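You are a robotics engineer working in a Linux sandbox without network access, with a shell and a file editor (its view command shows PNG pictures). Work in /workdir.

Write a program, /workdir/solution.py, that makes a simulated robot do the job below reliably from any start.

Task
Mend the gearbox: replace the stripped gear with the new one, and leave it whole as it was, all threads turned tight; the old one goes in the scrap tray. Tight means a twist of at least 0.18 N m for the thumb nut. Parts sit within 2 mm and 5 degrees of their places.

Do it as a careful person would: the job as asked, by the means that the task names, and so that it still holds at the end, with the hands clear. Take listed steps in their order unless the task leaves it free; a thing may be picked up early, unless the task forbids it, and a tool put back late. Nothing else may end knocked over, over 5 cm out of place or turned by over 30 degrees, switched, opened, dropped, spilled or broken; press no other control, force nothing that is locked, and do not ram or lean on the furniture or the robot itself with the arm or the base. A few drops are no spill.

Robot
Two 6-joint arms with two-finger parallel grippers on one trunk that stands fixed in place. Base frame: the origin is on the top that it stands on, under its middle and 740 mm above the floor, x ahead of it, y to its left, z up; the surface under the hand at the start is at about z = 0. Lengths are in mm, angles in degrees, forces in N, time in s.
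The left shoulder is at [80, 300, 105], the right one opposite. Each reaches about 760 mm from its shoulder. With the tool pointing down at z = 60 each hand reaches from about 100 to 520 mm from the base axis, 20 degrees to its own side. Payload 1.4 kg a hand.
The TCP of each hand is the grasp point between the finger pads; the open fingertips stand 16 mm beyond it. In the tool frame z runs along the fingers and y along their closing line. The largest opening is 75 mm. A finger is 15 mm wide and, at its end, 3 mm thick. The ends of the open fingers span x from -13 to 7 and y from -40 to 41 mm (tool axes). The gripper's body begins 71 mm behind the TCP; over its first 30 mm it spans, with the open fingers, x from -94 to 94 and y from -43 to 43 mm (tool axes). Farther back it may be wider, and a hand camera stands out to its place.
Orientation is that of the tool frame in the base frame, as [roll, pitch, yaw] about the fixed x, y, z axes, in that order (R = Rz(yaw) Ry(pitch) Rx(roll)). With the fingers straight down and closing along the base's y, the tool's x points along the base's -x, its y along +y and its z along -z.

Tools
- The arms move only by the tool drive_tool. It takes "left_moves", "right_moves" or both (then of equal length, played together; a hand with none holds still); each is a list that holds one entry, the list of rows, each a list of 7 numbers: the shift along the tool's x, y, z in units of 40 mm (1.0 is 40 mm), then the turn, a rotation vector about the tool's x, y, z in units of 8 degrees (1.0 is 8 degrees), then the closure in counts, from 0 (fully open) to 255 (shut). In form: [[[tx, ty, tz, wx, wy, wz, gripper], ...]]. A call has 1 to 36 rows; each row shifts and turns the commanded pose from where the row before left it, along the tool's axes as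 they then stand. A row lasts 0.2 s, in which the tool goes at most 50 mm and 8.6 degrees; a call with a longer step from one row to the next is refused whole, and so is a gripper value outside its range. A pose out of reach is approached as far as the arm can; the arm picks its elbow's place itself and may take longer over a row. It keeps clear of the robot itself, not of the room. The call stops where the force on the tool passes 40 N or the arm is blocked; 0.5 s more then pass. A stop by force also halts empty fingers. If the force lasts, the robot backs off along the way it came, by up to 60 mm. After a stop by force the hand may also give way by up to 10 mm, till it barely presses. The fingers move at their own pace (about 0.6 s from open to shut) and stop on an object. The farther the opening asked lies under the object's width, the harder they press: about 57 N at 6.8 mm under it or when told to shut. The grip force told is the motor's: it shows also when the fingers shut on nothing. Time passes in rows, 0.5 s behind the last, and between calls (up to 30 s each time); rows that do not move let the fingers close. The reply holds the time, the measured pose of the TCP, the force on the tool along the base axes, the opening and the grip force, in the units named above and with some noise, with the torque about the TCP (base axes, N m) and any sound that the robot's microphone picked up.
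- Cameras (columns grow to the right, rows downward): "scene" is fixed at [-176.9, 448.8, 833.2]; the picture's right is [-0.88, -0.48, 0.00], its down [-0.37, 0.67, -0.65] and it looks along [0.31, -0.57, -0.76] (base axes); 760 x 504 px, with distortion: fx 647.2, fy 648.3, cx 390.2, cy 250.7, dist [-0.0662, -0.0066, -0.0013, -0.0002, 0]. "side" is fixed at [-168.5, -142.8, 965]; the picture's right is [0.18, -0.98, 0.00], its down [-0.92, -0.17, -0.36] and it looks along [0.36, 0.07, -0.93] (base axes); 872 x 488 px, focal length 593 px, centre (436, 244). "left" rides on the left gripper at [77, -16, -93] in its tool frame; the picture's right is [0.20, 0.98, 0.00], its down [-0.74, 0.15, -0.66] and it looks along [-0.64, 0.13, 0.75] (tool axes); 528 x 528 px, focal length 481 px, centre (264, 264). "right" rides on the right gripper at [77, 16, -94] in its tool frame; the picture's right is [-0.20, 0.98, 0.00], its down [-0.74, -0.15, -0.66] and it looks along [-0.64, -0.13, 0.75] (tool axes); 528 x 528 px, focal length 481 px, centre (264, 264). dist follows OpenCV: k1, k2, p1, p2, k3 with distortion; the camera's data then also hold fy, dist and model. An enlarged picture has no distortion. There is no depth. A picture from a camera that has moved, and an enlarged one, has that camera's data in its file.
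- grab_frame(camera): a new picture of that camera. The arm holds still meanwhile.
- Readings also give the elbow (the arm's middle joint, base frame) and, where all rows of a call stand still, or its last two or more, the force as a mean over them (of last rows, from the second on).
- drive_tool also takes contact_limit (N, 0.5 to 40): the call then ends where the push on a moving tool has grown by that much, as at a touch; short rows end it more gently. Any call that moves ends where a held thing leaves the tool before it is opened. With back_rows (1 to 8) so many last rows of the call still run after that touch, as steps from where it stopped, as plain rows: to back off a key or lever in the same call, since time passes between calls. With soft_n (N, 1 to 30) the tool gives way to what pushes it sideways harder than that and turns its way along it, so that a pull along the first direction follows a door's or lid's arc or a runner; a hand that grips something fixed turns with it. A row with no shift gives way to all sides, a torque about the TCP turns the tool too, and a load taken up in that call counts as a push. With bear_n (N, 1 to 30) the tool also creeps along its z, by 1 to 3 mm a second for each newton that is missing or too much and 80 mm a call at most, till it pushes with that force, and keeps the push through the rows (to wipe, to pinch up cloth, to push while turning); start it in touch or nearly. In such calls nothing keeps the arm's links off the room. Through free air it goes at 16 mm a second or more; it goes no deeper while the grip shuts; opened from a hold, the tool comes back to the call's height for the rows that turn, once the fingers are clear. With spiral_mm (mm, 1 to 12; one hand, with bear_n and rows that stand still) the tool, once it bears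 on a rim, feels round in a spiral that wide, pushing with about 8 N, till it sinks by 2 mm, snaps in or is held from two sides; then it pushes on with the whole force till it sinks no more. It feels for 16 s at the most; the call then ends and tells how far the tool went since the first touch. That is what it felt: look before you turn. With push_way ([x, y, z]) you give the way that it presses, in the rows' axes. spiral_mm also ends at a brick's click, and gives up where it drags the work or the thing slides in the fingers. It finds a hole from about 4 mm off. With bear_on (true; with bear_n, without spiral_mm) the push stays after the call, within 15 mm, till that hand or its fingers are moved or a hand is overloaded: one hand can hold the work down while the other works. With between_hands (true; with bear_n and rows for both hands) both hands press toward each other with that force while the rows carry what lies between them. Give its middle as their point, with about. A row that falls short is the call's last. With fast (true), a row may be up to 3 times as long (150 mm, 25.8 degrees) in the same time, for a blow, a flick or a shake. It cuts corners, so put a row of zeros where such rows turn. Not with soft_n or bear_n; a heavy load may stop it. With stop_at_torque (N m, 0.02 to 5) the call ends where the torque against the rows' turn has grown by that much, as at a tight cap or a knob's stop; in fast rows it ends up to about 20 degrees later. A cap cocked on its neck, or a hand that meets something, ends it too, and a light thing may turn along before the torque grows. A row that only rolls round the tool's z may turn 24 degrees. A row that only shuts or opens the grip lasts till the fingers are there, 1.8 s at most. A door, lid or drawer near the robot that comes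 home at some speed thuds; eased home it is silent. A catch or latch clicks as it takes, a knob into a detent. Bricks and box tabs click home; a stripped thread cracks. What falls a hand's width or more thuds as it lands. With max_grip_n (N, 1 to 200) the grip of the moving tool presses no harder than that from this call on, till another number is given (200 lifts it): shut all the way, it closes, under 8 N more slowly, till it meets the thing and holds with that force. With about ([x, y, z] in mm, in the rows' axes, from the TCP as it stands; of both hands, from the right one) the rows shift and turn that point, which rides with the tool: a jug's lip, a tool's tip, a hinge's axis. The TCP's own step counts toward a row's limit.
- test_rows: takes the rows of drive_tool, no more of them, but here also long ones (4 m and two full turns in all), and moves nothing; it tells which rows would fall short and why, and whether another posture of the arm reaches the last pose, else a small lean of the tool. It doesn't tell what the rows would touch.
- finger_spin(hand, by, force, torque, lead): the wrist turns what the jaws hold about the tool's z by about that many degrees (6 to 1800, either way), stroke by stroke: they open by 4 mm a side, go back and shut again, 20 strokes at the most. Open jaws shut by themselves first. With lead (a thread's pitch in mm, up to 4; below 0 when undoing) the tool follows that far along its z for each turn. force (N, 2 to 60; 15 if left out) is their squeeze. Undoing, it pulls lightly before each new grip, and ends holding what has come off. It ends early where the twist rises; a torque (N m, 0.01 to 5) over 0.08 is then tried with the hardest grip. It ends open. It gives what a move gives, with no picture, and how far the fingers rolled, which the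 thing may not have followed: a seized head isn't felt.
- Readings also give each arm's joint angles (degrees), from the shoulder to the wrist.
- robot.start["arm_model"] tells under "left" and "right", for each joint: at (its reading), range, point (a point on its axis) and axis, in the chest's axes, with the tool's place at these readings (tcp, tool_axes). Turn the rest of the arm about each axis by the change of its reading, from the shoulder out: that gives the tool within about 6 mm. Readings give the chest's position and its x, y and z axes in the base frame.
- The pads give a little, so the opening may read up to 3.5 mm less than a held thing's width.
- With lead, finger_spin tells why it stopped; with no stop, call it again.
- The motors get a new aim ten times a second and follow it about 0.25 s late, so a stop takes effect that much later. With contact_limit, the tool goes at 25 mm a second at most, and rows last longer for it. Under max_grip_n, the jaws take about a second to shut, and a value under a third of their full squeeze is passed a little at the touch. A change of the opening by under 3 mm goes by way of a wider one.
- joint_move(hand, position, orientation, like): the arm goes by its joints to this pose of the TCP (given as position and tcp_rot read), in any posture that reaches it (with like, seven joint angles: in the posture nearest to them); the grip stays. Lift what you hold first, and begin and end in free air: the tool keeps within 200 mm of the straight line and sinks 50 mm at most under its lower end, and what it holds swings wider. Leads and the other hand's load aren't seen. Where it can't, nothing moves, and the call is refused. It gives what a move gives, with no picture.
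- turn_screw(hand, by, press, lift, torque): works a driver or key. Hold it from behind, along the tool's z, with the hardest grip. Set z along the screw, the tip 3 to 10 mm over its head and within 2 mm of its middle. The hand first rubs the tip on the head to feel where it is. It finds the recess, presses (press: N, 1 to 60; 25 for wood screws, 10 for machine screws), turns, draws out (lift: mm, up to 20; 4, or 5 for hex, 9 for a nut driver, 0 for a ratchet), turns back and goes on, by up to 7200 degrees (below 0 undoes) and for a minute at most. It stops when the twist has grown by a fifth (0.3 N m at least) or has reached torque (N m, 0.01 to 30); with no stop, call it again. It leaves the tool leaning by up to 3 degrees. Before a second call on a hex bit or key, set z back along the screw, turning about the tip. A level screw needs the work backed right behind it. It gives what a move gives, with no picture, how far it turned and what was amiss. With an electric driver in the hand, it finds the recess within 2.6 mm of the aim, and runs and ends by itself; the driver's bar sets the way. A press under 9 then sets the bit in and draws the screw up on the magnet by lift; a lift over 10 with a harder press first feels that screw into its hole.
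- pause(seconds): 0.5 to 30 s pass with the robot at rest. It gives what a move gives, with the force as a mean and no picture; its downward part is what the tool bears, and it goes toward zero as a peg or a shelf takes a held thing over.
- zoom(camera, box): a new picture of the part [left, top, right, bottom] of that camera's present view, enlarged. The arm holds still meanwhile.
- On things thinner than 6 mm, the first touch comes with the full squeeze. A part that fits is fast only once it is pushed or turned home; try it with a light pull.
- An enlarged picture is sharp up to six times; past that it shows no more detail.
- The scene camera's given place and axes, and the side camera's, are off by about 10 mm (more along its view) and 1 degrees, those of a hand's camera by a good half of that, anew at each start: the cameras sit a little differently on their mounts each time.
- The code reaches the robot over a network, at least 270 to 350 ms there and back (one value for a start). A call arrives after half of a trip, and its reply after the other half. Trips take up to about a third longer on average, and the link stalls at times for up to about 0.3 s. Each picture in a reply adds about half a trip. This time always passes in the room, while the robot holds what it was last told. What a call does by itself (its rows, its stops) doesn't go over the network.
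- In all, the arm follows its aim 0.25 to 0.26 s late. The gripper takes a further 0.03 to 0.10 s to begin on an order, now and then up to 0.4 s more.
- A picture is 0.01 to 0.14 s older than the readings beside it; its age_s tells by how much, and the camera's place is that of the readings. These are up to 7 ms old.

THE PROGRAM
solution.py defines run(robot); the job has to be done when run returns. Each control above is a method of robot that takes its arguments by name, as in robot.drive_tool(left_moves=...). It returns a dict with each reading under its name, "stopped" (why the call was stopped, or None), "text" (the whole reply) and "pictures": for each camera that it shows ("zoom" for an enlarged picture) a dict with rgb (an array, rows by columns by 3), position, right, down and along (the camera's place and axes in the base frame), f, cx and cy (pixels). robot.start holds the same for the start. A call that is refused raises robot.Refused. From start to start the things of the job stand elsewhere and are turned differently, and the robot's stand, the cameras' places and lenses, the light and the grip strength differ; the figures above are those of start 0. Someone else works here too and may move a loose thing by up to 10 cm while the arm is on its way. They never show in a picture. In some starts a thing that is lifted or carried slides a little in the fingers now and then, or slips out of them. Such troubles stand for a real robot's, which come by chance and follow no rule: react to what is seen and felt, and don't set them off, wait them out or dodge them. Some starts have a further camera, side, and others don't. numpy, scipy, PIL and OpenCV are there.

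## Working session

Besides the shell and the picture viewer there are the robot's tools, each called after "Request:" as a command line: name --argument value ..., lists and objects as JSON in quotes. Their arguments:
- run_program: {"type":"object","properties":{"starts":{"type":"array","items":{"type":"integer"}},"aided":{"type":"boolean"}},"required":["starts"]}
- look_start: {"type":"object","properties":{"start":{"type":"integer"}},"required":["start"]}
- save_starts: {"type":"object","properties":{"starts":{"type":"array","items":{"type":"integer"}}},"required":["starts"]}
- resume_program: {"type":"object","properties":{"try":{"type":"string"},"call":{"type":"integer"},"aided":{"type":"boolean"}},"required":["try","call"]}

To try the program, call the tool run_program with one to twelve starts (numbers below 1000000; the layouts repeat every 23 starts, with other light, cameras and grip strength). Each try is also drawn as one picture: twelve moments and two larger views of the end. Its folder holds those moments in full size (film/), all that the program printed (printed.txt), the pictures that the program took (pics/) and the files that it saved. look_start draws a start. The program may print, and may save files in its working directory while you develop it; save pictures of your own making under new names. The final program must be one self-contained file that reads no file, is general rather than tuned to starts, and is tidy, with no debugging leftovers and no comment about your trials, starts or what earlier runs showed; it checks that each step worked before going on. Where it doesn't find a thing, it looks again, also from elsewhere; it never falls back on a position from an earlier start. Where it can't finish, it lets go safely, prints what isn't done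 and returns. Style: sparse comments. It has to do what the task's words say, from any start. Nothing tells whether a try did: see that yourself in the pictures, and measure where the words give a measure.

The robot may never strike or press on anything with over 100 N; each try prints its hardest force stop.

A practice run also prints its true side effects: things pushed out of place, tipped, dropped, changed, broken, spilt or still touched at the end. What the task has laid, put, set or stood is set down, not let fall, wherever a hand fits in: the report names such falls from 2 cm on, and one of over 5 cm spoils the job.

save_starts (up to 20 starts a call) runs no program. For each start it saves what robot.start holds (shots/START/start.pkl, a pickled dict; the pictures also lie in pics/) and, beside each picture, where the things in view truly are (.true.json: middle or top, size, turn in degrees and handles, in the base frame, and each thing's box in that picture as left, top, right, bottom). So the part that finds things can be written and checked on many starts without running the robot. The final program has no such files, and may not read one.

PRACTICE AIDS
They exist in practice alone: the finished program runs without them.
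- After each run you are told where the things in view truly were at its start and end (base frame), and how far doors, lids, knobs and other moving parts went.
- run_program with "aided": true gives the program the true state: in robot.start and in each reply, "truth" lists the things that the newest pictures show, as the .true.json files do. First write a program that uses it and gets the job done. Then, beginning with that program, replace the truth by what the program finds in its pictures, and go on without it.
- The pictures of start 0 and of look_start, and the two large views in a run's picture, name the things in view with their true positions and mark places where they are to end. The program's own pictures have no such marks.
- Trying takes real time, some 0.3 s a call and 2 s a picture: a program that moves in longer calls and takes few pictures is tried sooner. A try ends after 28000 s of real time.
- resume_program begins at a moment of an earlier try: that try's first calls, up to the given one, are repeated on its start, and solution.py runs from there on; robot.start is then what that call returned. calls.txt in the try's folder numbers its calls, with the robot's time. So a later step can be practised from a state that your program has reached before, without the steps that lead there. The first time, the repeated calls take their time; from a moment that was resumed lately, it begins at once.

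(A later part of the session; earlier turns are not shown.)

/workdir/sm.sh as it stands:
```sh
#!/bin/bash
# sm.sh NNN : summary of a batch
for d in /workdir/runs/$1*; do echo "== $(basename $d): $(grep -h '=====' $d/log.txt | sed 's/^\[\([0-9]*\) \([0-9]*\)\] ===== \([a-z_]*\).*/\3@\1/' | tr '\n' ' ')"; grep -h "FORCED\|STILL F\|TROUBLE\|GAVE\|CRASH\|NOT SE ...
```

Request:
run_program --starts '[543,544,545,546,547,548,549,550,551,552,553,554]'

```text
start 543: the program ran to its end; ended at 736 s after 458 calls; force stops 0; side effects: none; picture: runs/045_start543/film.png
truly, at the start (base frame, mm): wrist gearbox middle [191.0, 55.0, 46.0], turned -72.0 degrees; steel pinion middle [181.0, 89.0, 56.0], turned -57.0 degrees; output gear middle [205.0, 12.0, 56.0], turned -63.0 degrees; new gear middle [66.0, -134.0, 10.0], turned 166.0 degrees; clear cover middle [191.0, 55.0, 76.0], turned -72.0 degrees; thumb nut middle [191.0, 55.0, 93.0], turned -72.0 degrees; stripped gear middle [191.0, 55.0, 56.0], turned -72.0 degrees; scrap tray top [210.0, 380.0, 4.0], turned -90.0 degrees; lid middle [525.0, 440.0, 153.0], turned -80.0 degrees; penetrating oil can middle [525.0, 440.0, 81.0], turned -80.0 degrees; parts bin middle [525.0, -310.0, 63.0], turned -90.0 degrees; spacer sleeve middle [260.0, 490.0, 15.0], turned -80.0 degrees; scrap tray middle [210.0, 380.0, 15.0], turned -90.0 degrees; leaflet middle [435.0, 81.0, 133.0], turned -77.0 degrees; parts bin middle [525.0, -690.0, 63.0], turned -87.0 degrees
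truly, at the end (base frame, mm): wrist gearbox middle [192.0, 55.0, 46.0], turned -72.0 degrees; steel pinion middle [181.0, 89.0, 56.0], turned -53.0 degrees; output gear middle [206.0, 12.0, 56.0], turned -62.0 degrees; new gear middle [192.0, 56.0, 56.0], turned -97.0 degrees; clear cover middle [192.0, 55.0, 76.0], turned -72.0 degrees; thumb nut middle [192.0, 55.0, 93.0], turned 4.0 degrees; stripped gear middle [210.0, 382.0, 14.0], turned 133.0 degrees; scrap tray top [210.0, 380.0, 4.0], turned -90.0 degrees; scrap tray middle [210.0, 380.0, 15.0], turned -90.0 degrees; spacer sleeve middle [260.0, 490.0, 15.0], turned -80.0 degrees; lid middle [525.0, 440.0, 153.0], turned -80.0 degrees; penetrating oil can middle [525.0, 440.0, 81.0], turned -80.0 degrees; knurled nut middle [245.0, -758.0, 7.0], turned -90.0 degrees; parts bin middle [525.0, -310.0, 63.0], turned -90.0 degrees; leaflet middle [435.0, 81.0, 133.0], turned -77.0 degrees; knurled nut middle [245.0, -814.0, 7.0], turned -90.0 degrees

start 544: the program ran to its end; ended at 625 s after 387 calls; force stops 0; side effects: none; picture: runs/045_start544/film.png
truly, at the start (base frame, mm): wrist gearbox middle [134.0, 120.0, 46.0], turned -9.0 degrees; steel pinion middle [99.0, 126.0, 56.0], turned 6.0 degrees; output gear middle [179.0, 113.0, 56.0], turned 0.0 degrees; new gear middle [155.0, -113.0, 10.0], turned -144.0 degrees; clear cover middle [134.0, 120.0, 76.0], turned -9.0 degrees; thumb nut middle [134.0, 120.0, 93.0], turned -9.0 degrees; stripped gear middle [134.0, 120.0, 56.0], turned -9.0 degrees; scrap tray top [210.0, 380.0, 4.0], turned -90.0 degrees; lid middle [525.0, 440.0, 153.0], turned -80.0 degrees; parts bin middle [525.0, -310.0, 63.0], turned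 -90.0 degrees; penetrating oil can middle [525.0, 440.0, 81.0], turned -80.0 degrees; spacer sleeve middle [260.0, 490.0, 15.0], turned -80.0 degrees; scrap tray middle [210.0, 380.0, 15.0], turned -90.0 degrees; leaflet middle [405.0, 98.0, 133.0], turned -84.0 degrees
truly, at the end (base frame, mm): wrist gearbox middle [135.0, 118.0, 46.0], turned -7.0 degrees; steel pinion middle [100.0, 122.0, 56.0], turned 7.0 degrees; output gear middle [180.0, 112.0, 56.0], turned 1.0 degrees; new gear middle [135.0, 118.0, 56.0], turned -96.0 degrees; clear cover middle [135.0, 118.0, 76.0], turned -7.0 degrees; thumb nut middle [135.0, 118.0, 93.0], turned 62.0 degrees; stripped gear middle [204.0, 379.0, 14.0], turned 147.0 degrees; scrap tray top [210.0, 380.0, 4.0], turned -90.0 degrees; scrap tray middle [210.0, 380.0, 15.0], turned -90.0 degrees; spacer sleeve middle [260.0, 490.0, 15.0], turned -80.0 degrees; lid middle [525.0, 440.0, 153.0], turned -80.0 degrees; penetrating oil can middle [525.0, 440.0, 81.0], turned -80.0 degrees; parts bin middle [525.0, -310.0, 63.0], turned -90.0 degrees; leaflet middle [405.0, 98.0, 133.0], turned -84.0 degrees; parts bin middle [525.0, -690.0, 63.0], turned -87.0 degrees

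start 545: the program ran to its end; ended at 750 s after 450 calls; force stops 0; side effects: none; picture: runs/045_start545/film.png
truly, at the start (base frame, mm): wrist gearbox middle [152.0, 20.0, 46.0], turned -90.0 degrees; steel pinion middle [153.0, 55.0, 56.0], turned -75.0 degrees; output gear middle [152.0, -25.0, 56.0], turned -81.0 degrees; new gear middle [220.0, -157.0, 10.0], turned -98.0 degrees; clear cover middle [152.0, 20.0, 76.0], turned -90.0 degrees; thumb nut middle [152.0, 20.0, 93.0], turned -90.0 degrees; stripped gear middle [152.0, 20.0, 56.0], turned -90.0 degrees; scrap tray top [210.0, 380.0, 4.0], turned -90.0 degrees; parts bin middle [525.0, -310.0, 63.0], turned -90.0 degrees; scrap tray middle [210.0, 380.0, 15.0], turned -90.0 degrees; leaflet middle [430.0, 132.0, 133.0], turned -87.0 degrees; spacer sleeve middle [260.0, 490.0, 15.0], turned -80.0 degrees; lid middle [525.0, 440.0, 153.0], turned -80.0 degrees; penetrating oil can middle [525.0, 440.0, 81.0], turned -80.0 degrees; parts bin middle [525.0, -690.0, 63.0], turned -87.0 degrees
truly, at the end (base frame, mm): wrist gearbox middle [152.0, 20.0, 46.0], turned -90.0 degrees; steel pinion middle [153.0, 55.0, 56.0], turned -75.0 degrees; output gear middle [152.0, -25.0, 56.0], turned -81.0 degrees; new gear middle [152.0, 20.0, 56.0], turned 68.0 degrees; clear cover middle [152.0, 20.0, 76.0], turned -90.0 degrees; thumb nut middle [152.0, 20.0, 93.0], turned -110.0 degrees; stripped gear middle [207.0, 381.0, 14.0], turned -32.0 degrees; scrap tray top [210.0, 380.0, 4.0], turned -90.0 degrees; scrap tray middle [210.0, 380.0, 15.0], turned -90.0 degrees; spacer sleeve middle [260.0, 490.0, 15.0], turned -80.0 degrees; lid middle [525.0, 440.0, 153.0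], turned -80.0 degrees; penetrating oil can middle [525.0, 440.0, 81.0], turned -80.0 degrees; parts bin middle [525.0, -310.0, 63.0], turned -90.0 degrees; leaflet middle [430.0, 132.0, 133.0], turned -87.0 degrees; knurled nut middle [245.0, -758.0, 7.0], turned -90.0 degrees; knurled nut middle [245.0, -814.0, 7.0], turned -90.0 degrees

start 546: the program ran to its end; ended at 640 s after 410 calls; force stops 0; side effects: none; picture: runs/045_start546/film.png
truly, at the start (base frame, mm): wrist gearbox middle [213.0, 117.0, 46.0], turned -31.0 degrees; steel pinion middle [182.0, 136.0, 56.0], turned -16.0 degrees; output gear middle [251.0, 94.0, 56.0], turned -22.0 degrees; new gear middle [58.0, -83.0, 10.0], turned 39.0 degrees; clear cover middle [213.0, 117.0, 76.0], turned -31.0 degrees; thumb nut middle [213.0, 117.0, 93.0], turned -31.0 degrees; stripped gear middle [213.0, 117.0, 56.0], turned -31.0 degrees; scrap tray top [210.0, 380.0, 4.0], turned -90.0 degrees; parts bin middle [525.0, -310.0, 63.0], turned -90.0 degrees; lid middle [525.0, 440.0, 153.0], turned -80.0 degrees; penetrating oil can middle [525.0, 440.0, 81.0], turned -80.0 degrees; scrap tray middle [210.0, 380.0, 15.0], turned -90.0 degrees; spacer sleeve middle [260.0, 490.0, 15.0], turned -80.0 degrees; leaflet middle [475.0, 11.0, 133.0], turned -80.0 degrees; parts bin middle [525.0, -690.0, 63.0], turned -87.0 degrees
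truly, at the end (base frame, mm): wrist gearbox middle [213.0, 117.0, 46.0], turned -31.0 degrees; steel pinion middle [183.0, 136.0, 56.0], turned -16.0 degrees; output gear middle [252.0, 94.0, 56.0], turned -22.0 degrees; new gear middle [213.0, 118.0, 56.0], turned 15.0 degrees; clear cover middle [213.0, 118.0, 76.0], turned -31.0 degrees; thumb nut middle [213.0, 117.0, 93.0], turned 32.0 degrees; stripped gear middle [205.0, 382.0, 14.0], turned 129.0 degrees; scrap tray top [210.0, 380.0, 4.0], turned -90.0 degrees; scrap tray middle [210.0, 380.0, 15.0], turned -90.0 degrees; spacer sleeve middle [260.0, 490.0, 15.0], turned -80.0 degrees; lid middle [525.0, 440.0, 153.0], turned -80.0 degrees; penetrating oil can middle [525.0, 440.0, 81.0], turned -80.0 degrees; parts bin middle [525.0, -310.0, 63.0], turned -90.0 degrees; knurled nut middle [245.0, -758.0, 7.0], turned -90.0 degrees; knurled nut middle [245.0, -814.0, 7.0], turned -90.0 degrees; brass roller middle [120.0, -815.0, 19.0], turned -90.0 degrees

start 547: the program ran to its end; ended at 742 s after 439 calls; force stops 0; side effects: none; picture: runs/045_start547/film.png
truly, at the start (base frame, mm): wrist gearbox middle [239.0, -34.0, 46.0], turned -150.0 degrees; steel pinion middle [270.0, -16.0, 56.0], turned -135.0 degrees; output gear middle [200.0, -57.0, 56.0], turned -141.0 degrees; new gear middle [25.0, -89.0, 10.0], turned -120.0 degrees; clear cover middle [239.0, -34.0, 76.0], turned -150.0 degrees; thumb nut middle [239.0, -34.0, 93.0], turned -150.0 degrees; stripped gear middle [239.0, -34.0, 56.0], turned -150.0 degrees; scrap tray top [210.0, 180.0, 4.0], turned -90.0 degrees; lid middle [525.0, 240.0, 153.0], turned -80.0 degrees; penetrating oil can middle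 [525.0, 240.0, 81.0], turned -80.0 degrees; spacer sleeve middle [260.0, 290.0, 15.0], turned -80.0 degrees; leaflet middle [504.0, -137.0, 133.0], turned -82.0 degrees; scrap tray middle [210.0, 180.0, 15.0], turned -90.0 degrees; parts bin middle [525.0, -510.0, 63.0], turned -90.0 degrees
truly, at the end (base frame, mm): wrist gearbox middle [239.0, -34.0, 46.0], turned -150.0 degrees; steel pinion middle [270.0, -16.0, 56.0], turned -132.0 degrees; output gear middle [200.0, -57.0, 56.0], turned -140.0 degrees; new gear middle [239.0, -34.0, 56.0], turned 8.0 degrees; clear cover middle [239.0, -34.0, 76.0], turned -149.0 degrees; thumb nut middle [239.0, -34.0, 93.0], turned -94.0 degrees; stripped gear middle [208.0, 180.0, 14.0], turned 70.0 degrees; scrap tray top [210.0, 180.0, 4.0], turned -90.0 degrees; spacer sleeve middle [260.0, 290.0, 15.0], turned -80.0 degrees; scrap tray middle [210.0, 180.0, 15.0], turned -90.0 degrees; parts bin middle [525.0, -510.0, 63.0], turned -90.0 degrees; lid middle [525.0, 240.0, 153.0], turned -80.0 degrees; penetrating oil can middle [525.0, 240.0, 81.0], turned -80.0 degrees; leaflet middle [504.0, -137.0, 133.0], turned -82.0 degrees

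start 548: the program ran to its end; ended at 705 s after 418 calls; force stops 0; side effects: none; picture: runs/045_start548/film.png
truly, at the start (base frame, mm): wrist gearbox middle [174.0, 165.0, 46.0], turned -87.0 degrees; steel pinion middle [172.0, 200.0, 56.0], turned -72.0 degrees; output gear middle [177.0, 120.0, 56.0], turned -78.0 degrees; new gear middle [79.0, -65.0, 10.0], turned 60.0 degrees; clear cover middle [174.0, 165.0, 76.0], turned -87.0 degrees; thumb nut middle [174.0, 165.0, 93.0], turned -87.0 degrees; stripped gear middle [174.0, 165.0, 56.0], turned -87.0 degrees; scrap tray top [210.0, 380.0, 4.0], turned -90.0 degrees; parts bin middle [525.0, -310.0, 63.0], turned -90.0 degrees; scrap tray middle [210.0, 380.0, 15.0], turned -90.0 degrees; spacer sleeve middle [260.0, 490.0, 15.0], turned -80.0 degrees; lid middle [525.0, 440.0, 153.0], turned -80.0 degrees; penetrating oil can middle [525.0, 440.0, 81.0], turned -80.0 degrees; leaflet middle [446.0, 65.0, 133.0], turned -87.0 degrees
truly, at the end (base frame, mm): wrist gearbox middle [175.0, 165.0, 46.0], turned -85.0 degrees; steel pinion middle [173.0, 200.0, 56.0], turned -70.0 degrees; output gear middle [179.0, 120.0, 56.0], turned -76.0 degrees; new gear middle [175.0, 165.0, 56.0], turned 162.0 degrees; clear cover middle [175.0, 165.0, 76.0], turned -85.0 degrees; thumb nut middle [175.0, 165.0, 93.0], turned -5.0 degrees; stripped gear middle [210.0, 382.0, 14.0], turned -30.0 degrees; scrap tray top [210.0, 380.0, 4.0], turned -90.0 degrees; scrap tray middle [210.0, 380.0, 15.0], turned -90.0 degrees; spacer sleeve middle [260.0, 490.0, 15.0], turned -80.0 degrees; lid middle [525.0, 440.0, 153.0], turned -80.0 degrees; penetrating oil can middle [525.0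, 440.0, 81.0], turned -80.0 degrees; parts bin middle [525.0, -310.0, 63.0], turned -90.0 degrees; knurled nut middle [245.0, -758.0, 7.0], turned -90.0 degrees; knurled nut middle [245.0, -814.0, 7.0], turned -90.0 degrees; leaflet middle [446.0, 65.0, 133.0], turned -87.0 degrees

start 549: the program ran to its end; ended at 684 s after 418 calls; force stops 0; side effects: none; picture: runs/045_start549/film.png
truly, at the start (base frame, mm): wrist gearbox middle [188.0, 3.0, 46.0], turned -136.0 degrees; steel pinion middle [213.0, 27.0, 56.0], turned -121.0 degrees; output gear middle [155.0, -29.0, 56.0], turned -127.0 degrees; new gear middle [110.0, -163.0, 10.0], turned 65.0 degrees; clear cover middle [188.0, 3.0, 76.0], turned -136.0 degrees; thumb nut middle [188.0, 3.0, 93.0], turned -136.0 degrees; stripped gear middle [188.0, 3.0, 56.0], turned -136.0 degrees; scrap tray top [210.0, 380.0, 4.0], turned -90.0 degrees; parts bin middle [525.0, -310.0, 63.0], turned -90.0 degrees; scrap tray middle [210.0, 380.0, 15.0], turned -90.0 degrees; spacer sleeve middle [260.0, 490.0, 15.0], turned -80.0 degrees; lid middle [525.0, 440.0, 153.0], turned -80.0 degrees; leaflet middle [440.0, 67.0, 133.0], turned -103.0 degrees; penetrating oil can middle [525.0, 440.0, 81.0], turned -80.0 degrees
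truly, at the end (base frame, mm): wrist gearbox middle [187.0, 3.0, 46.0], turned -136.0 degrees; steel pinion middle [213.0, 27.0, 56.0], turned -121.0 degrees; output gear middle [155.0, -29.0, 56.0], turned -127.0 degrees; new gear middle [188.0, 3.0, 56.0], turned 180.0 degrees; clear cover middle [188.0, 3.0, 76.0], turned -136.0 degrees; thumb nut middle [187.0, 3.0, 93.0], turned -82.0 degrees; stripped gear middle [210.0, 382.0, 14.0], turned 150.0 degrees; scrap tray top [210.0, 380.0, 4.0], turned -90.0 degrees; scrap tray middle [210.0, 380.0, 15.0], turned -90.0 degrees; spacer sleeve middle [260.0, 490.0, 15.0], turned -80.0 degrees; lid middle [525.0, 440.0, 153.0], turned -80.0 degrees; penetrating oil can middle [525.0, 440.0, 81.0], turned -80.0 degrees; parts bin middle [525.0, -310.0, 63.0], turned -90.0 degrees; knurled nut middle [245.0, -758.0, 7.0], turned -90.0 degrees; leaflet middle [440.0, 67.0, 133.0], turned -103.0 degrees; knurled nut middle [245.0, -814.0, 7.0], turned -90.0 degrees

start 550: the program ran to its end; ended at 645 s after 423 calls; force stops 0; side effects: none; picture: runs/045_start550/film.png
truly, at the start (base frame, mm): wrist gearbox middle [88.0, -137.0, 46.0], turned -27.0 degrees; steel pinion middle [57.0, -121.0, 56.0], turned -12.0 degrees; output gear middle [129.0, -157.0, 56.0], turned -18.0 degrees; new gear middle [234.0, -27.0, 10.0], turned -89.0 degrees; clear cover middle [88.0, -137.0, 76.0], turned -27.0 degrees; thumb nut middle [88.0, -137.0, 93.0], turned -27.0 degrees; stripped gear middle [88.0, -137.0, 56.0], turned -27.0 degrees; scrap tray top [210.0, 180.0, 4.0], turned -90.0 degrees; lid middle [525.0, 240.0, 153.0], turned -80.0 degrees; penetrating oil can middle [525.0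, 240.0, 81.0], turned -80.0 degrees; spacer sleeve middle [260.0, 290.0, 15.0], turned -80.0 degrees; scrap tray middle [210.0, 180.0, 15.0], turned -90.0 degrees; leaflet middle [432.0, -52.0, 133.0], turned -89.0 degrees; parts bin middle [525.0, -510.0, 63.0], turned -90.0 degrees
truly, at the end (base frame, mm): wrist gearbox middle [88.0, -137.0, 46.0], turned -27.0 degrees; steel pinion middle [57.0, -121.0, 56.0], turned -12.0 degrees; output gear middle [129.0, -158.0, 56.0], turned -18.0 degrees; new gear middle [88.0, -137.0, 56.0], turned -161.0 degrees; clear cover middle [88.0, -137.0, 76.0], turned -27.0 degrees; thumb nut middle [88.0, -137.0, 93.0], turned 16.0 degrees; stripped gear middle [211.0, 178.0, 14.0], turned -30.0 degrees; scrap tray top [210.0, 180.0, 4.0], turned -90.0 degrees; spacer sleeve middle [260.0, 290.0, 15.0], turned -80.0 degrees; scrap tray middle [210.0, 180.0, 15.0], turned -90.0 degrees; parts bin middle [525.0, -510.0, 63.0], turned -90.0 degrees; lid middle [525.0, 240.0, 153.0], turned -80.0 degrees; penetrating oil can middle [525.0, 240.0, 81.0], turned -80.0 degrees; leaflet middle [432.0, -52.0, 133.0], turned -89.0 degrees

start 551: the program ran to its end; ended at 675 s after 406 calls; force stops 0; side effects: none; picture: runs/045_start551/film.png
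truly, at the start (base frame, mm): wrist gearbox middle [144.0, -101.0, 46.0], turned -119.0 degrees; steel pinion middle [161.0, -70.0, 56.0], turned -104.0 degrees; output gear middle [122.0, -141.0, 56.0], turned -110.0 degrees; new gear middle [-24.0, -279.0, 10.0], turned 173.0 degrees; clear cover middle [144.0, -101.0, 76.0], turned -119.0 degrees; thumb nut middle [144.0, -101.0, 93.0], turned -119.0 degrees; stripped gear middle [144.0, -101.0, 56.0], turned -119.0 degrees; scrap tray top [160.0, 130.0, 4.0], turned -90.0 degrees; lid middle [475.0, 190.0, 153.0], turned -80.0 degrees; penetrating oil can middle [475.0, 190.0, 81.0], turned -80.0 degrees; leaflet middle [438.0, -215.0, 133.0], turned -83.0 degrees; spacer sleeve middle [210.0, 240.0, 15.0], turned -80.0 degrees; scrap tray middle [160.0, 130.0, 15.0], turned -90.0 degrees; parts bin middle [475.0, -560.0, 63.0], turned -90.0 degrees; parts bin middle [475.0, 680.0, 63.0], turned -93.0 degrees
truly, at the end (base frame, mm): wrist gearbox middle [144.0, -101.0, 46.0], turned -119.0 degrees; steel pinion middle [161.0, -70.0, 56.0], turned -104.0 degrees; output gear middle [121.0, -140.0, 56.0], turned -110.0 degrees; new gear middle [144.0, -101.0, 56.0], turned 150.0 degrees; clear cover middle [144.0, -101.0, 76.0], turned -120.0 degrees; thumb nut middle [144.0, -101.0, 93.0], turned -76.0 degrees; stripped gear middle [159.0, 133.0, 14.0], turned 130.0 degrees; scrap tray top [160.0, 130.0, 4.0], turned -90.0 degrees; spacer sleeve middle [210.0, 240.0, 15.0], turned -80.0 degrees; parts bin middle [475.0, -560.0, 63.0], turned -90.0 degrees; leaflet middle [438.0, -215.0, 133.0], turned -83.0 degrees; scrap tray middle [160.0, 130.0, 15.0], turned -90.0 degrees; lid middle [475.0, 190.0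, 153.0], turned -80.0 degrees; penetrating oil can middle [475.0, 190.0, 81.0], turned -80.0 degrees; parts bin middle [475.0, 680.0, 63.0], turned -93.0 degrees

start 552: the program ran to its end; ended at 685 s after 439 calls; force stops 0; side effects: none; picture: runs/045_start552/film.png
truly, at the start (base frame, mm): wrist gearbox middle [114.0, -74.0, 46.0], turned -97.0 degrees; steel pinion middle [119.0, -39.0, 56.0], turned -82.0 degrees; output gear middle [108.0, -119.0, 56.0], turned -88.0 degrees; new gear middle [249.0, -51.0, 10.0], turned 44.0 degrees; clear cover middle [114.0, -74.0, 76.0], turned -97.0 degrees; thumb nut middle [114.0, -74.0, 93.0], turned -97.0 degrees; stripped gear middle [114.0, -74.0, 56.0], turned -97.0 degrees; scrap tray top [210.0, 180.0, 4.0], turned -90.0 degrees; lid middle [525.0, 240.0, 153.0], turned -80.0 degrees; penetrating oil can middle [525.0, 240.0, 81.0], turned -80.0 degrees; spacer sleeve middle [260.0, 290.0, 15.0], turned -80.0 degrees; leaflet middle [425.0, -148.0, 133.0], turned -92.0 degrees; scrap tray middle [210.0, 180.0, 15.0], turned -90.0 degrees; parts bin middle [525.0, -510.0, 63.0], turned -90.0 degrees
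truly, at the end (base frame, mm): wrist gearbox middle [114.0, -74.0, 46.0], turned -97.0 degrees; steel pinion middle [119.0, -39.0, 56.0], turned -83.0 degrees; output gear middle [108.0, -119.0, 56.0], turned -89.0 degrees; new gear middle [114.0, -74.0, 56.0], turned -52.0 degrees; clear cover middle [114.0, -73.0, 76.0], turned -98.0 degrees; thumb nut middle [114.0, -74.0, 93.0], turned -61.0 degrees; stripped gear middle [211.0, 175.0, 14.0], turned -170.0 degrees; scrap tray top [210.0, 180.0, 4.0], turned -90.0 degrees; spacer sleeve middle [260.0, 290.0, 15.0], turned -80.0 degrees; scrap tray middle [210.0, 180.0, 15.0], turned -90.0 degrees; parts bin middle [525.0, -510.0, 63.0], turned -90.0 degrees; lid middle [525.0, 240.0, 153.0], turned -80.0 degrees; leaflet middle [425.0, -148.0, 133.0], turned -92.0 degrees; penetrating oil can middle [525.0, 240.0, 81.0], turned -80.0 degrees

start 553: the program ran to its end; ended at 885 s after 604 calls; force stops 0; side effects: none; picture: runs/045_start553/film.png
truly, at the start (base frame, mm): wrist gearbox middle [311.0, -164.0, 46.0], turned -91.0 degrees; steel pinion middle [312.0, -129.0, 56.0], turned -76.0 degrees; output gear middle [311.0, -210.0, 56.0], turned -82.0 degrees; new gear middle [133.0, -152.0, 10.0], turned -124.0 degrees; clear cover middle [311.0, -164.0, 76.0], turned -91.0 degrees; thumb nut middle [311.0, -164.0, 93.0], turned -91.0 degrees; stripped gear middle [311.0, -164.0, 56.0], turned -91.0 degrees; scrap tray top [210.0, 180.0, 4.0], turned -90.0 degrees; lid middle [525.0, 240.0, 153.0], turned -80.0 degrees; penetrating oil can middle [525.0, 240.0, 81.0], turned -80.0 degrees; spacer sleeve middle [260.0, 290.0, 15.0], turned -80.0 degrees; leaflet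 middle [478.0, -80.0, 133.0], turned -86.0 degrees; scrap tray middle [210.0, 180.0, 15.0], turned -90.0 degrees; parts bin middle [525.0, -510.0, 63.0], turned -90.0 degrees
truly, at the end (base frame, mm): wrist gearbox middle [311.0, -164.0, 46.0], turned -91.0 degrees; steel pinion middle [312.0, -129.0, 56.0], turned -74.0 degrees; output gear middle [311.0, -210.0, 56.0], turned -81.0 degrees; new gear middle [311.0, -165.0, 56.0], turned -45.0 degrees; clear cover middle [311.0, -165.0, 76.0], turned -91.0 degrees; thumb nut middle [311.0, -164.0, 93.0], turned -78.0 degrees; stripped gear middle [211.0, 182.0, 14.0], turned -91.0 degrees; scrap tray top [210.0, 180.0, 4.0], turned -90.0 degrees; spacer sleeve middle [260.0, 290.0, 15.0], turned -80.0 degrees; scrap tray middle [210.0, 180.0, 15.0], turned -90.0 degrees; parts bin middle [525.0, -510.0, 63.0], turned -90.0 degrees; lid middle [525.0, 240.0, 153.0], turned -80.0 degrees; penetrating oil can middle [525.0, 240.0, 81.0], turned -80.0 degrees; leaflet middle [478.0, -80.0, 133.0], turned -86.0 degrees

start 554: the program ran to its end; ended at 647 s after 405 calls; force stops 0; side effects: none; picture: runs/045_start554/film.png
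truly, at the start (base frame, mm): wrist gearbox middle [269.0, -161.0, 46.0], turned -116.0 degrees; steel pinion middle [285.0, -130.0, 56.0], turned -101.0 degrees; output gear middle [249.0, -202.0, 56.0], turned -107.0 degrees; new gear middle [21.0, -167.0, 10.0], turned -23.0 degrees; clear cover middle [269.0, -161.0, 76.0], turned -116.0 degrees; thumb nut middle [269.0, -161.0, 93.0], turned -116.0 degrees; stripped gear middle [269.0, -161.0, 56.0], turned -116.0 degrees; scrap tray top [210.0, 180.0, 4.0], turned -90.0 degrees; lid middle [525.0, 240.0, 153.0], turned -80.0 degrees; penetrating oil can middle [525.0, 240.0, 81.0], turned -80.0 degrees; spacer sleeve middle [260.0, 290.0, 15.0], turned -80.0 degrees; leaflet middle [520.0, -112.0, 133.0], turned -83.0 degrees; scrap tray middle [210.0, 180.0, 15.0], turned -90.0 degrees; parts bin middle [525.0, -510.0, 63.0], turned -90.0 degrees
truly, at the end (base frame, mm): wrist gearbox middle [269.0, -161.0, 46.0], turned -116.0 degrees; steel pinion middle [285.0, -130.0, 56.0], turned -101.0 degrees; output gear middle [249.0, -202.0, 56.0], turned -107.0 degrees; new gear middle [269.0, -161.0, 56.0], turned -116.0 degrees; clear cover middle [270.0, -161.0, 76.0], turned -116.0 degrees; thumb nut middle [269.0, -161.0, 93.0], turned -53.0 degrees; stripped gear middle [217.0, 182.0, 14.0], turned -173.0 degrees; scrap tray top [210.0, 180.0, 4.0], turned -90.0 degrees; spacer sleeve middle [260.0, 290.0, 15.0], turned -80.0 degrees; scrap tray middle [210.0, 180.0, 15.0], turned -90.0 degrees; parts bin middle [525.0, -510.0, 63.0], turned -90.0 degrees; lid middle [525.0, 240.0, 153.0], turned -80.0 degrees; penetrating oil can middle [525.0, 240.0, 81.0], turned -80.0 degrees; leaflet middle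 [520.0, -112.0, 133.0], turned -83.0 degrees
```

```bash
cd /workdir; ./sm.sh 045 10 | sed 's/survey@0 //; s/remove_//g; s/check_box.*end@/end@/'
```

```text
== 045_start543: nut@22 cover@127 scrap_old_gear@150 fit_new_gear@182 fit_cover@266 fit_nut@307 end@458 
[221 341] look l new gear NOT SEEN 0.26
[226 346] TROUBLE Moved the new gear was not where it had been pick_up<fetch<fit<fit_new_gear
   W90.0 W64.9 W91.6 W91.3 W79.6 T0.127 T0.163 T0.213 T0.24 T0.31 
== 045_start544: nut@22 cover@130 scrap_old_gear@152 fit_new_gear@182 fit_cover@225 fit_nut@256 end@387 
   W79.9 T0.137 T0.157 T0.287 
== 045_start545: nut@22 cover@130 scrap_old_gear@151 fit_new_gear@180 fit_cover@278 fit_nut@306 end@450 
[226 360] look l new gear NOT SEEN 0.22
[231 369] TROUBLE Moved the new gear was not where it had been pick_up<fetch<fit<fit_new_gear
   W80.2 T0.11 T0.19 T0.177 T0.267 T0.337 
== 045_start546: nut@22 cover@129 scrap_old_gear@150 fit_new_gear@180 fit_cover@235 fit_nut@269 end@410 
[198 297] TROUBLE Moved the new gear was not where it had been pick_up<fetch<fit<fit_new_gear
   W89.8 W71.6 W80.0 T0.133 T0.173 T0.213 T0.3 
== 045_start547: nut@22 cover@118 scrap_old_gear@138 fit_new_gear@218 fit_cover@257 fit_nut@291 end@439 
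   W65.4 W80.3 W80.3 W80.4 T0.163 T0.143 T0.257 T0.337 
== 045_start548: nut@22 cover@121 scrap_old_gear@141 fit_new_gear@168 fit_cover@210 fit_nut@276 end@418 
[185 302] TROUBLE Moved the new gear was not where it had been pick_up<fetch<fit<fit_new_gear
[215 340] look l cover NOT SEEN 0.34
[222 352] look r cover NOT SEEN 0.83
[232 366] look l cover NOT SEEN 0.35
[239 378] TROUBLE Moved the cover was not where it had been pick_up<fetch<fit<fit_cover
[249 398] TROUBLE Moved the cover was not where it had been pick_up<fetch<fit<fit_cover
   W80.2 T0.177 T0.19 T0.26 T0.3 
== 045_start549: nut@26 cover@123 scrap_old_gear@143 fit_new_gear@209 fit_cover@247 fit_nut@280 end@418 
[184 302] TROUBLE Moved the stripped gear was not where it had been pick_up<fetch<put_in_tray<scrap_old_gear
   W80.7 T0.127 T0.16 T0.237 T0.3 
== 045_start550: nut@22 cover@121 scrap_old_gear@141 fit_new_gear@208 fit_cover@246 fit_nut@272 end@423 
[183 277] TROUBLE Moved the stripped gear was not where it had been pick_up<fetch<put_in_tray<scrap_old_gear
   W80.0 T0.123 T0.16 T0.25 T0.287 
== 045_start551: nut@22 cover@116 scrap_old_gear@135 fit_new_gear@175 fit_cover@233 fit_nut@266 end@406 
   W71.7 T0.133 T0.187 T0.24 T0.28 T0.343 
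== 045_start552: nut@22 cover@121 scrap_old_gear@141 fit_new_gear@201 fit_cover@242 fit_nut@286 end@439 
[115 192]    r travel<approach<go 26 p [ 193.2 -379.2   82.9] F [ 0.2  0.1 -0.6] Tz -0.01 w 23.0 0.0 heard: thud stopped in row 21 (right ha
[116 193] TROUBLE Slipped the thumb nut slipped out of the fingers drive<follow<travel<approach<go
[257 380] TROUBLE Slipped the cover slipped out of the fingers drive<follow<travel<approach<go
[301 437] TROUBLE Slipped the thumb nut slipped out of the fingers drive<follow<travel<approach<go
   T0.173 T0.253 T0.283 
== 045_start553: nut@22 cover@199 scrap_old_gear@220 fit_new_gear@290 fit_cover@333 fit_nut@370 end@604 
[264 380] TROUBLE Moved the stripped gear was not where it had been pick_up<fetch<put_in_tray<scrap_old_gear
   W64.0 W91.4 W80.6 T0.167 T0.137 T0.197 T0.237 T0.287 
== 045_start554: nut@22 cover@118 scrap_old_gear@137 fit_new_gear@202 fit_cover@238 fit_nut@269 end@405 
[180 284] TROUBLE Moved the stripped gear was not where it had been pick_up<fetch<put_in_tray<scrap_old_gear
   W91.2 W69.1 T0.153 T0.19 T0.253 T0.317 
```

```bash
cd /workdir && rm -rf src_v7 && cp -r src src_v7 && cat src/[a-y]_*.py > solution.py && cp solution.py final_v7.py && python3 -c "import solution; print('ok')" && grep -c "" solution.py && grep -n "Spy\|say(\|pickle\|truth\|imwrite" solution.py; diff final_v6.py solution.py
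```

```text
ok
1790
1229c1229,1231
<         on_mat = thing is not self.tray and not self.in_tray(pose) and tilt_of(pose) < 10 and abs(pose[2, 3]) < 25
---
>         # What has fallen may rest on something else, which a well-taught arm can tell.
>         level = max(tilt_of(pose), abs(pose[2, 3]) / 2.5) < (4.5 if thing.fallen and arm is self.fitter else 10)
>         on_mat = level and thing is not self.tray and not self.in_tray(pose)
1630c1632
<         """On the mat, and away from the box."""
---
>         """On the mat, away from the box, and not covering anything."""
1633c1635,1636
<         return part.pose[2, 3] < 30 and to_block(rim, self.box.pose, *Box.blocks[0]).min() > 3
---
>         low = rim[:, 2].max() < 11 if part is self.cover else part.pose[2, 3] < 30
>         return low and to_block(rim, self.box.pose, *Box.blocks[0]).min() > 3
```

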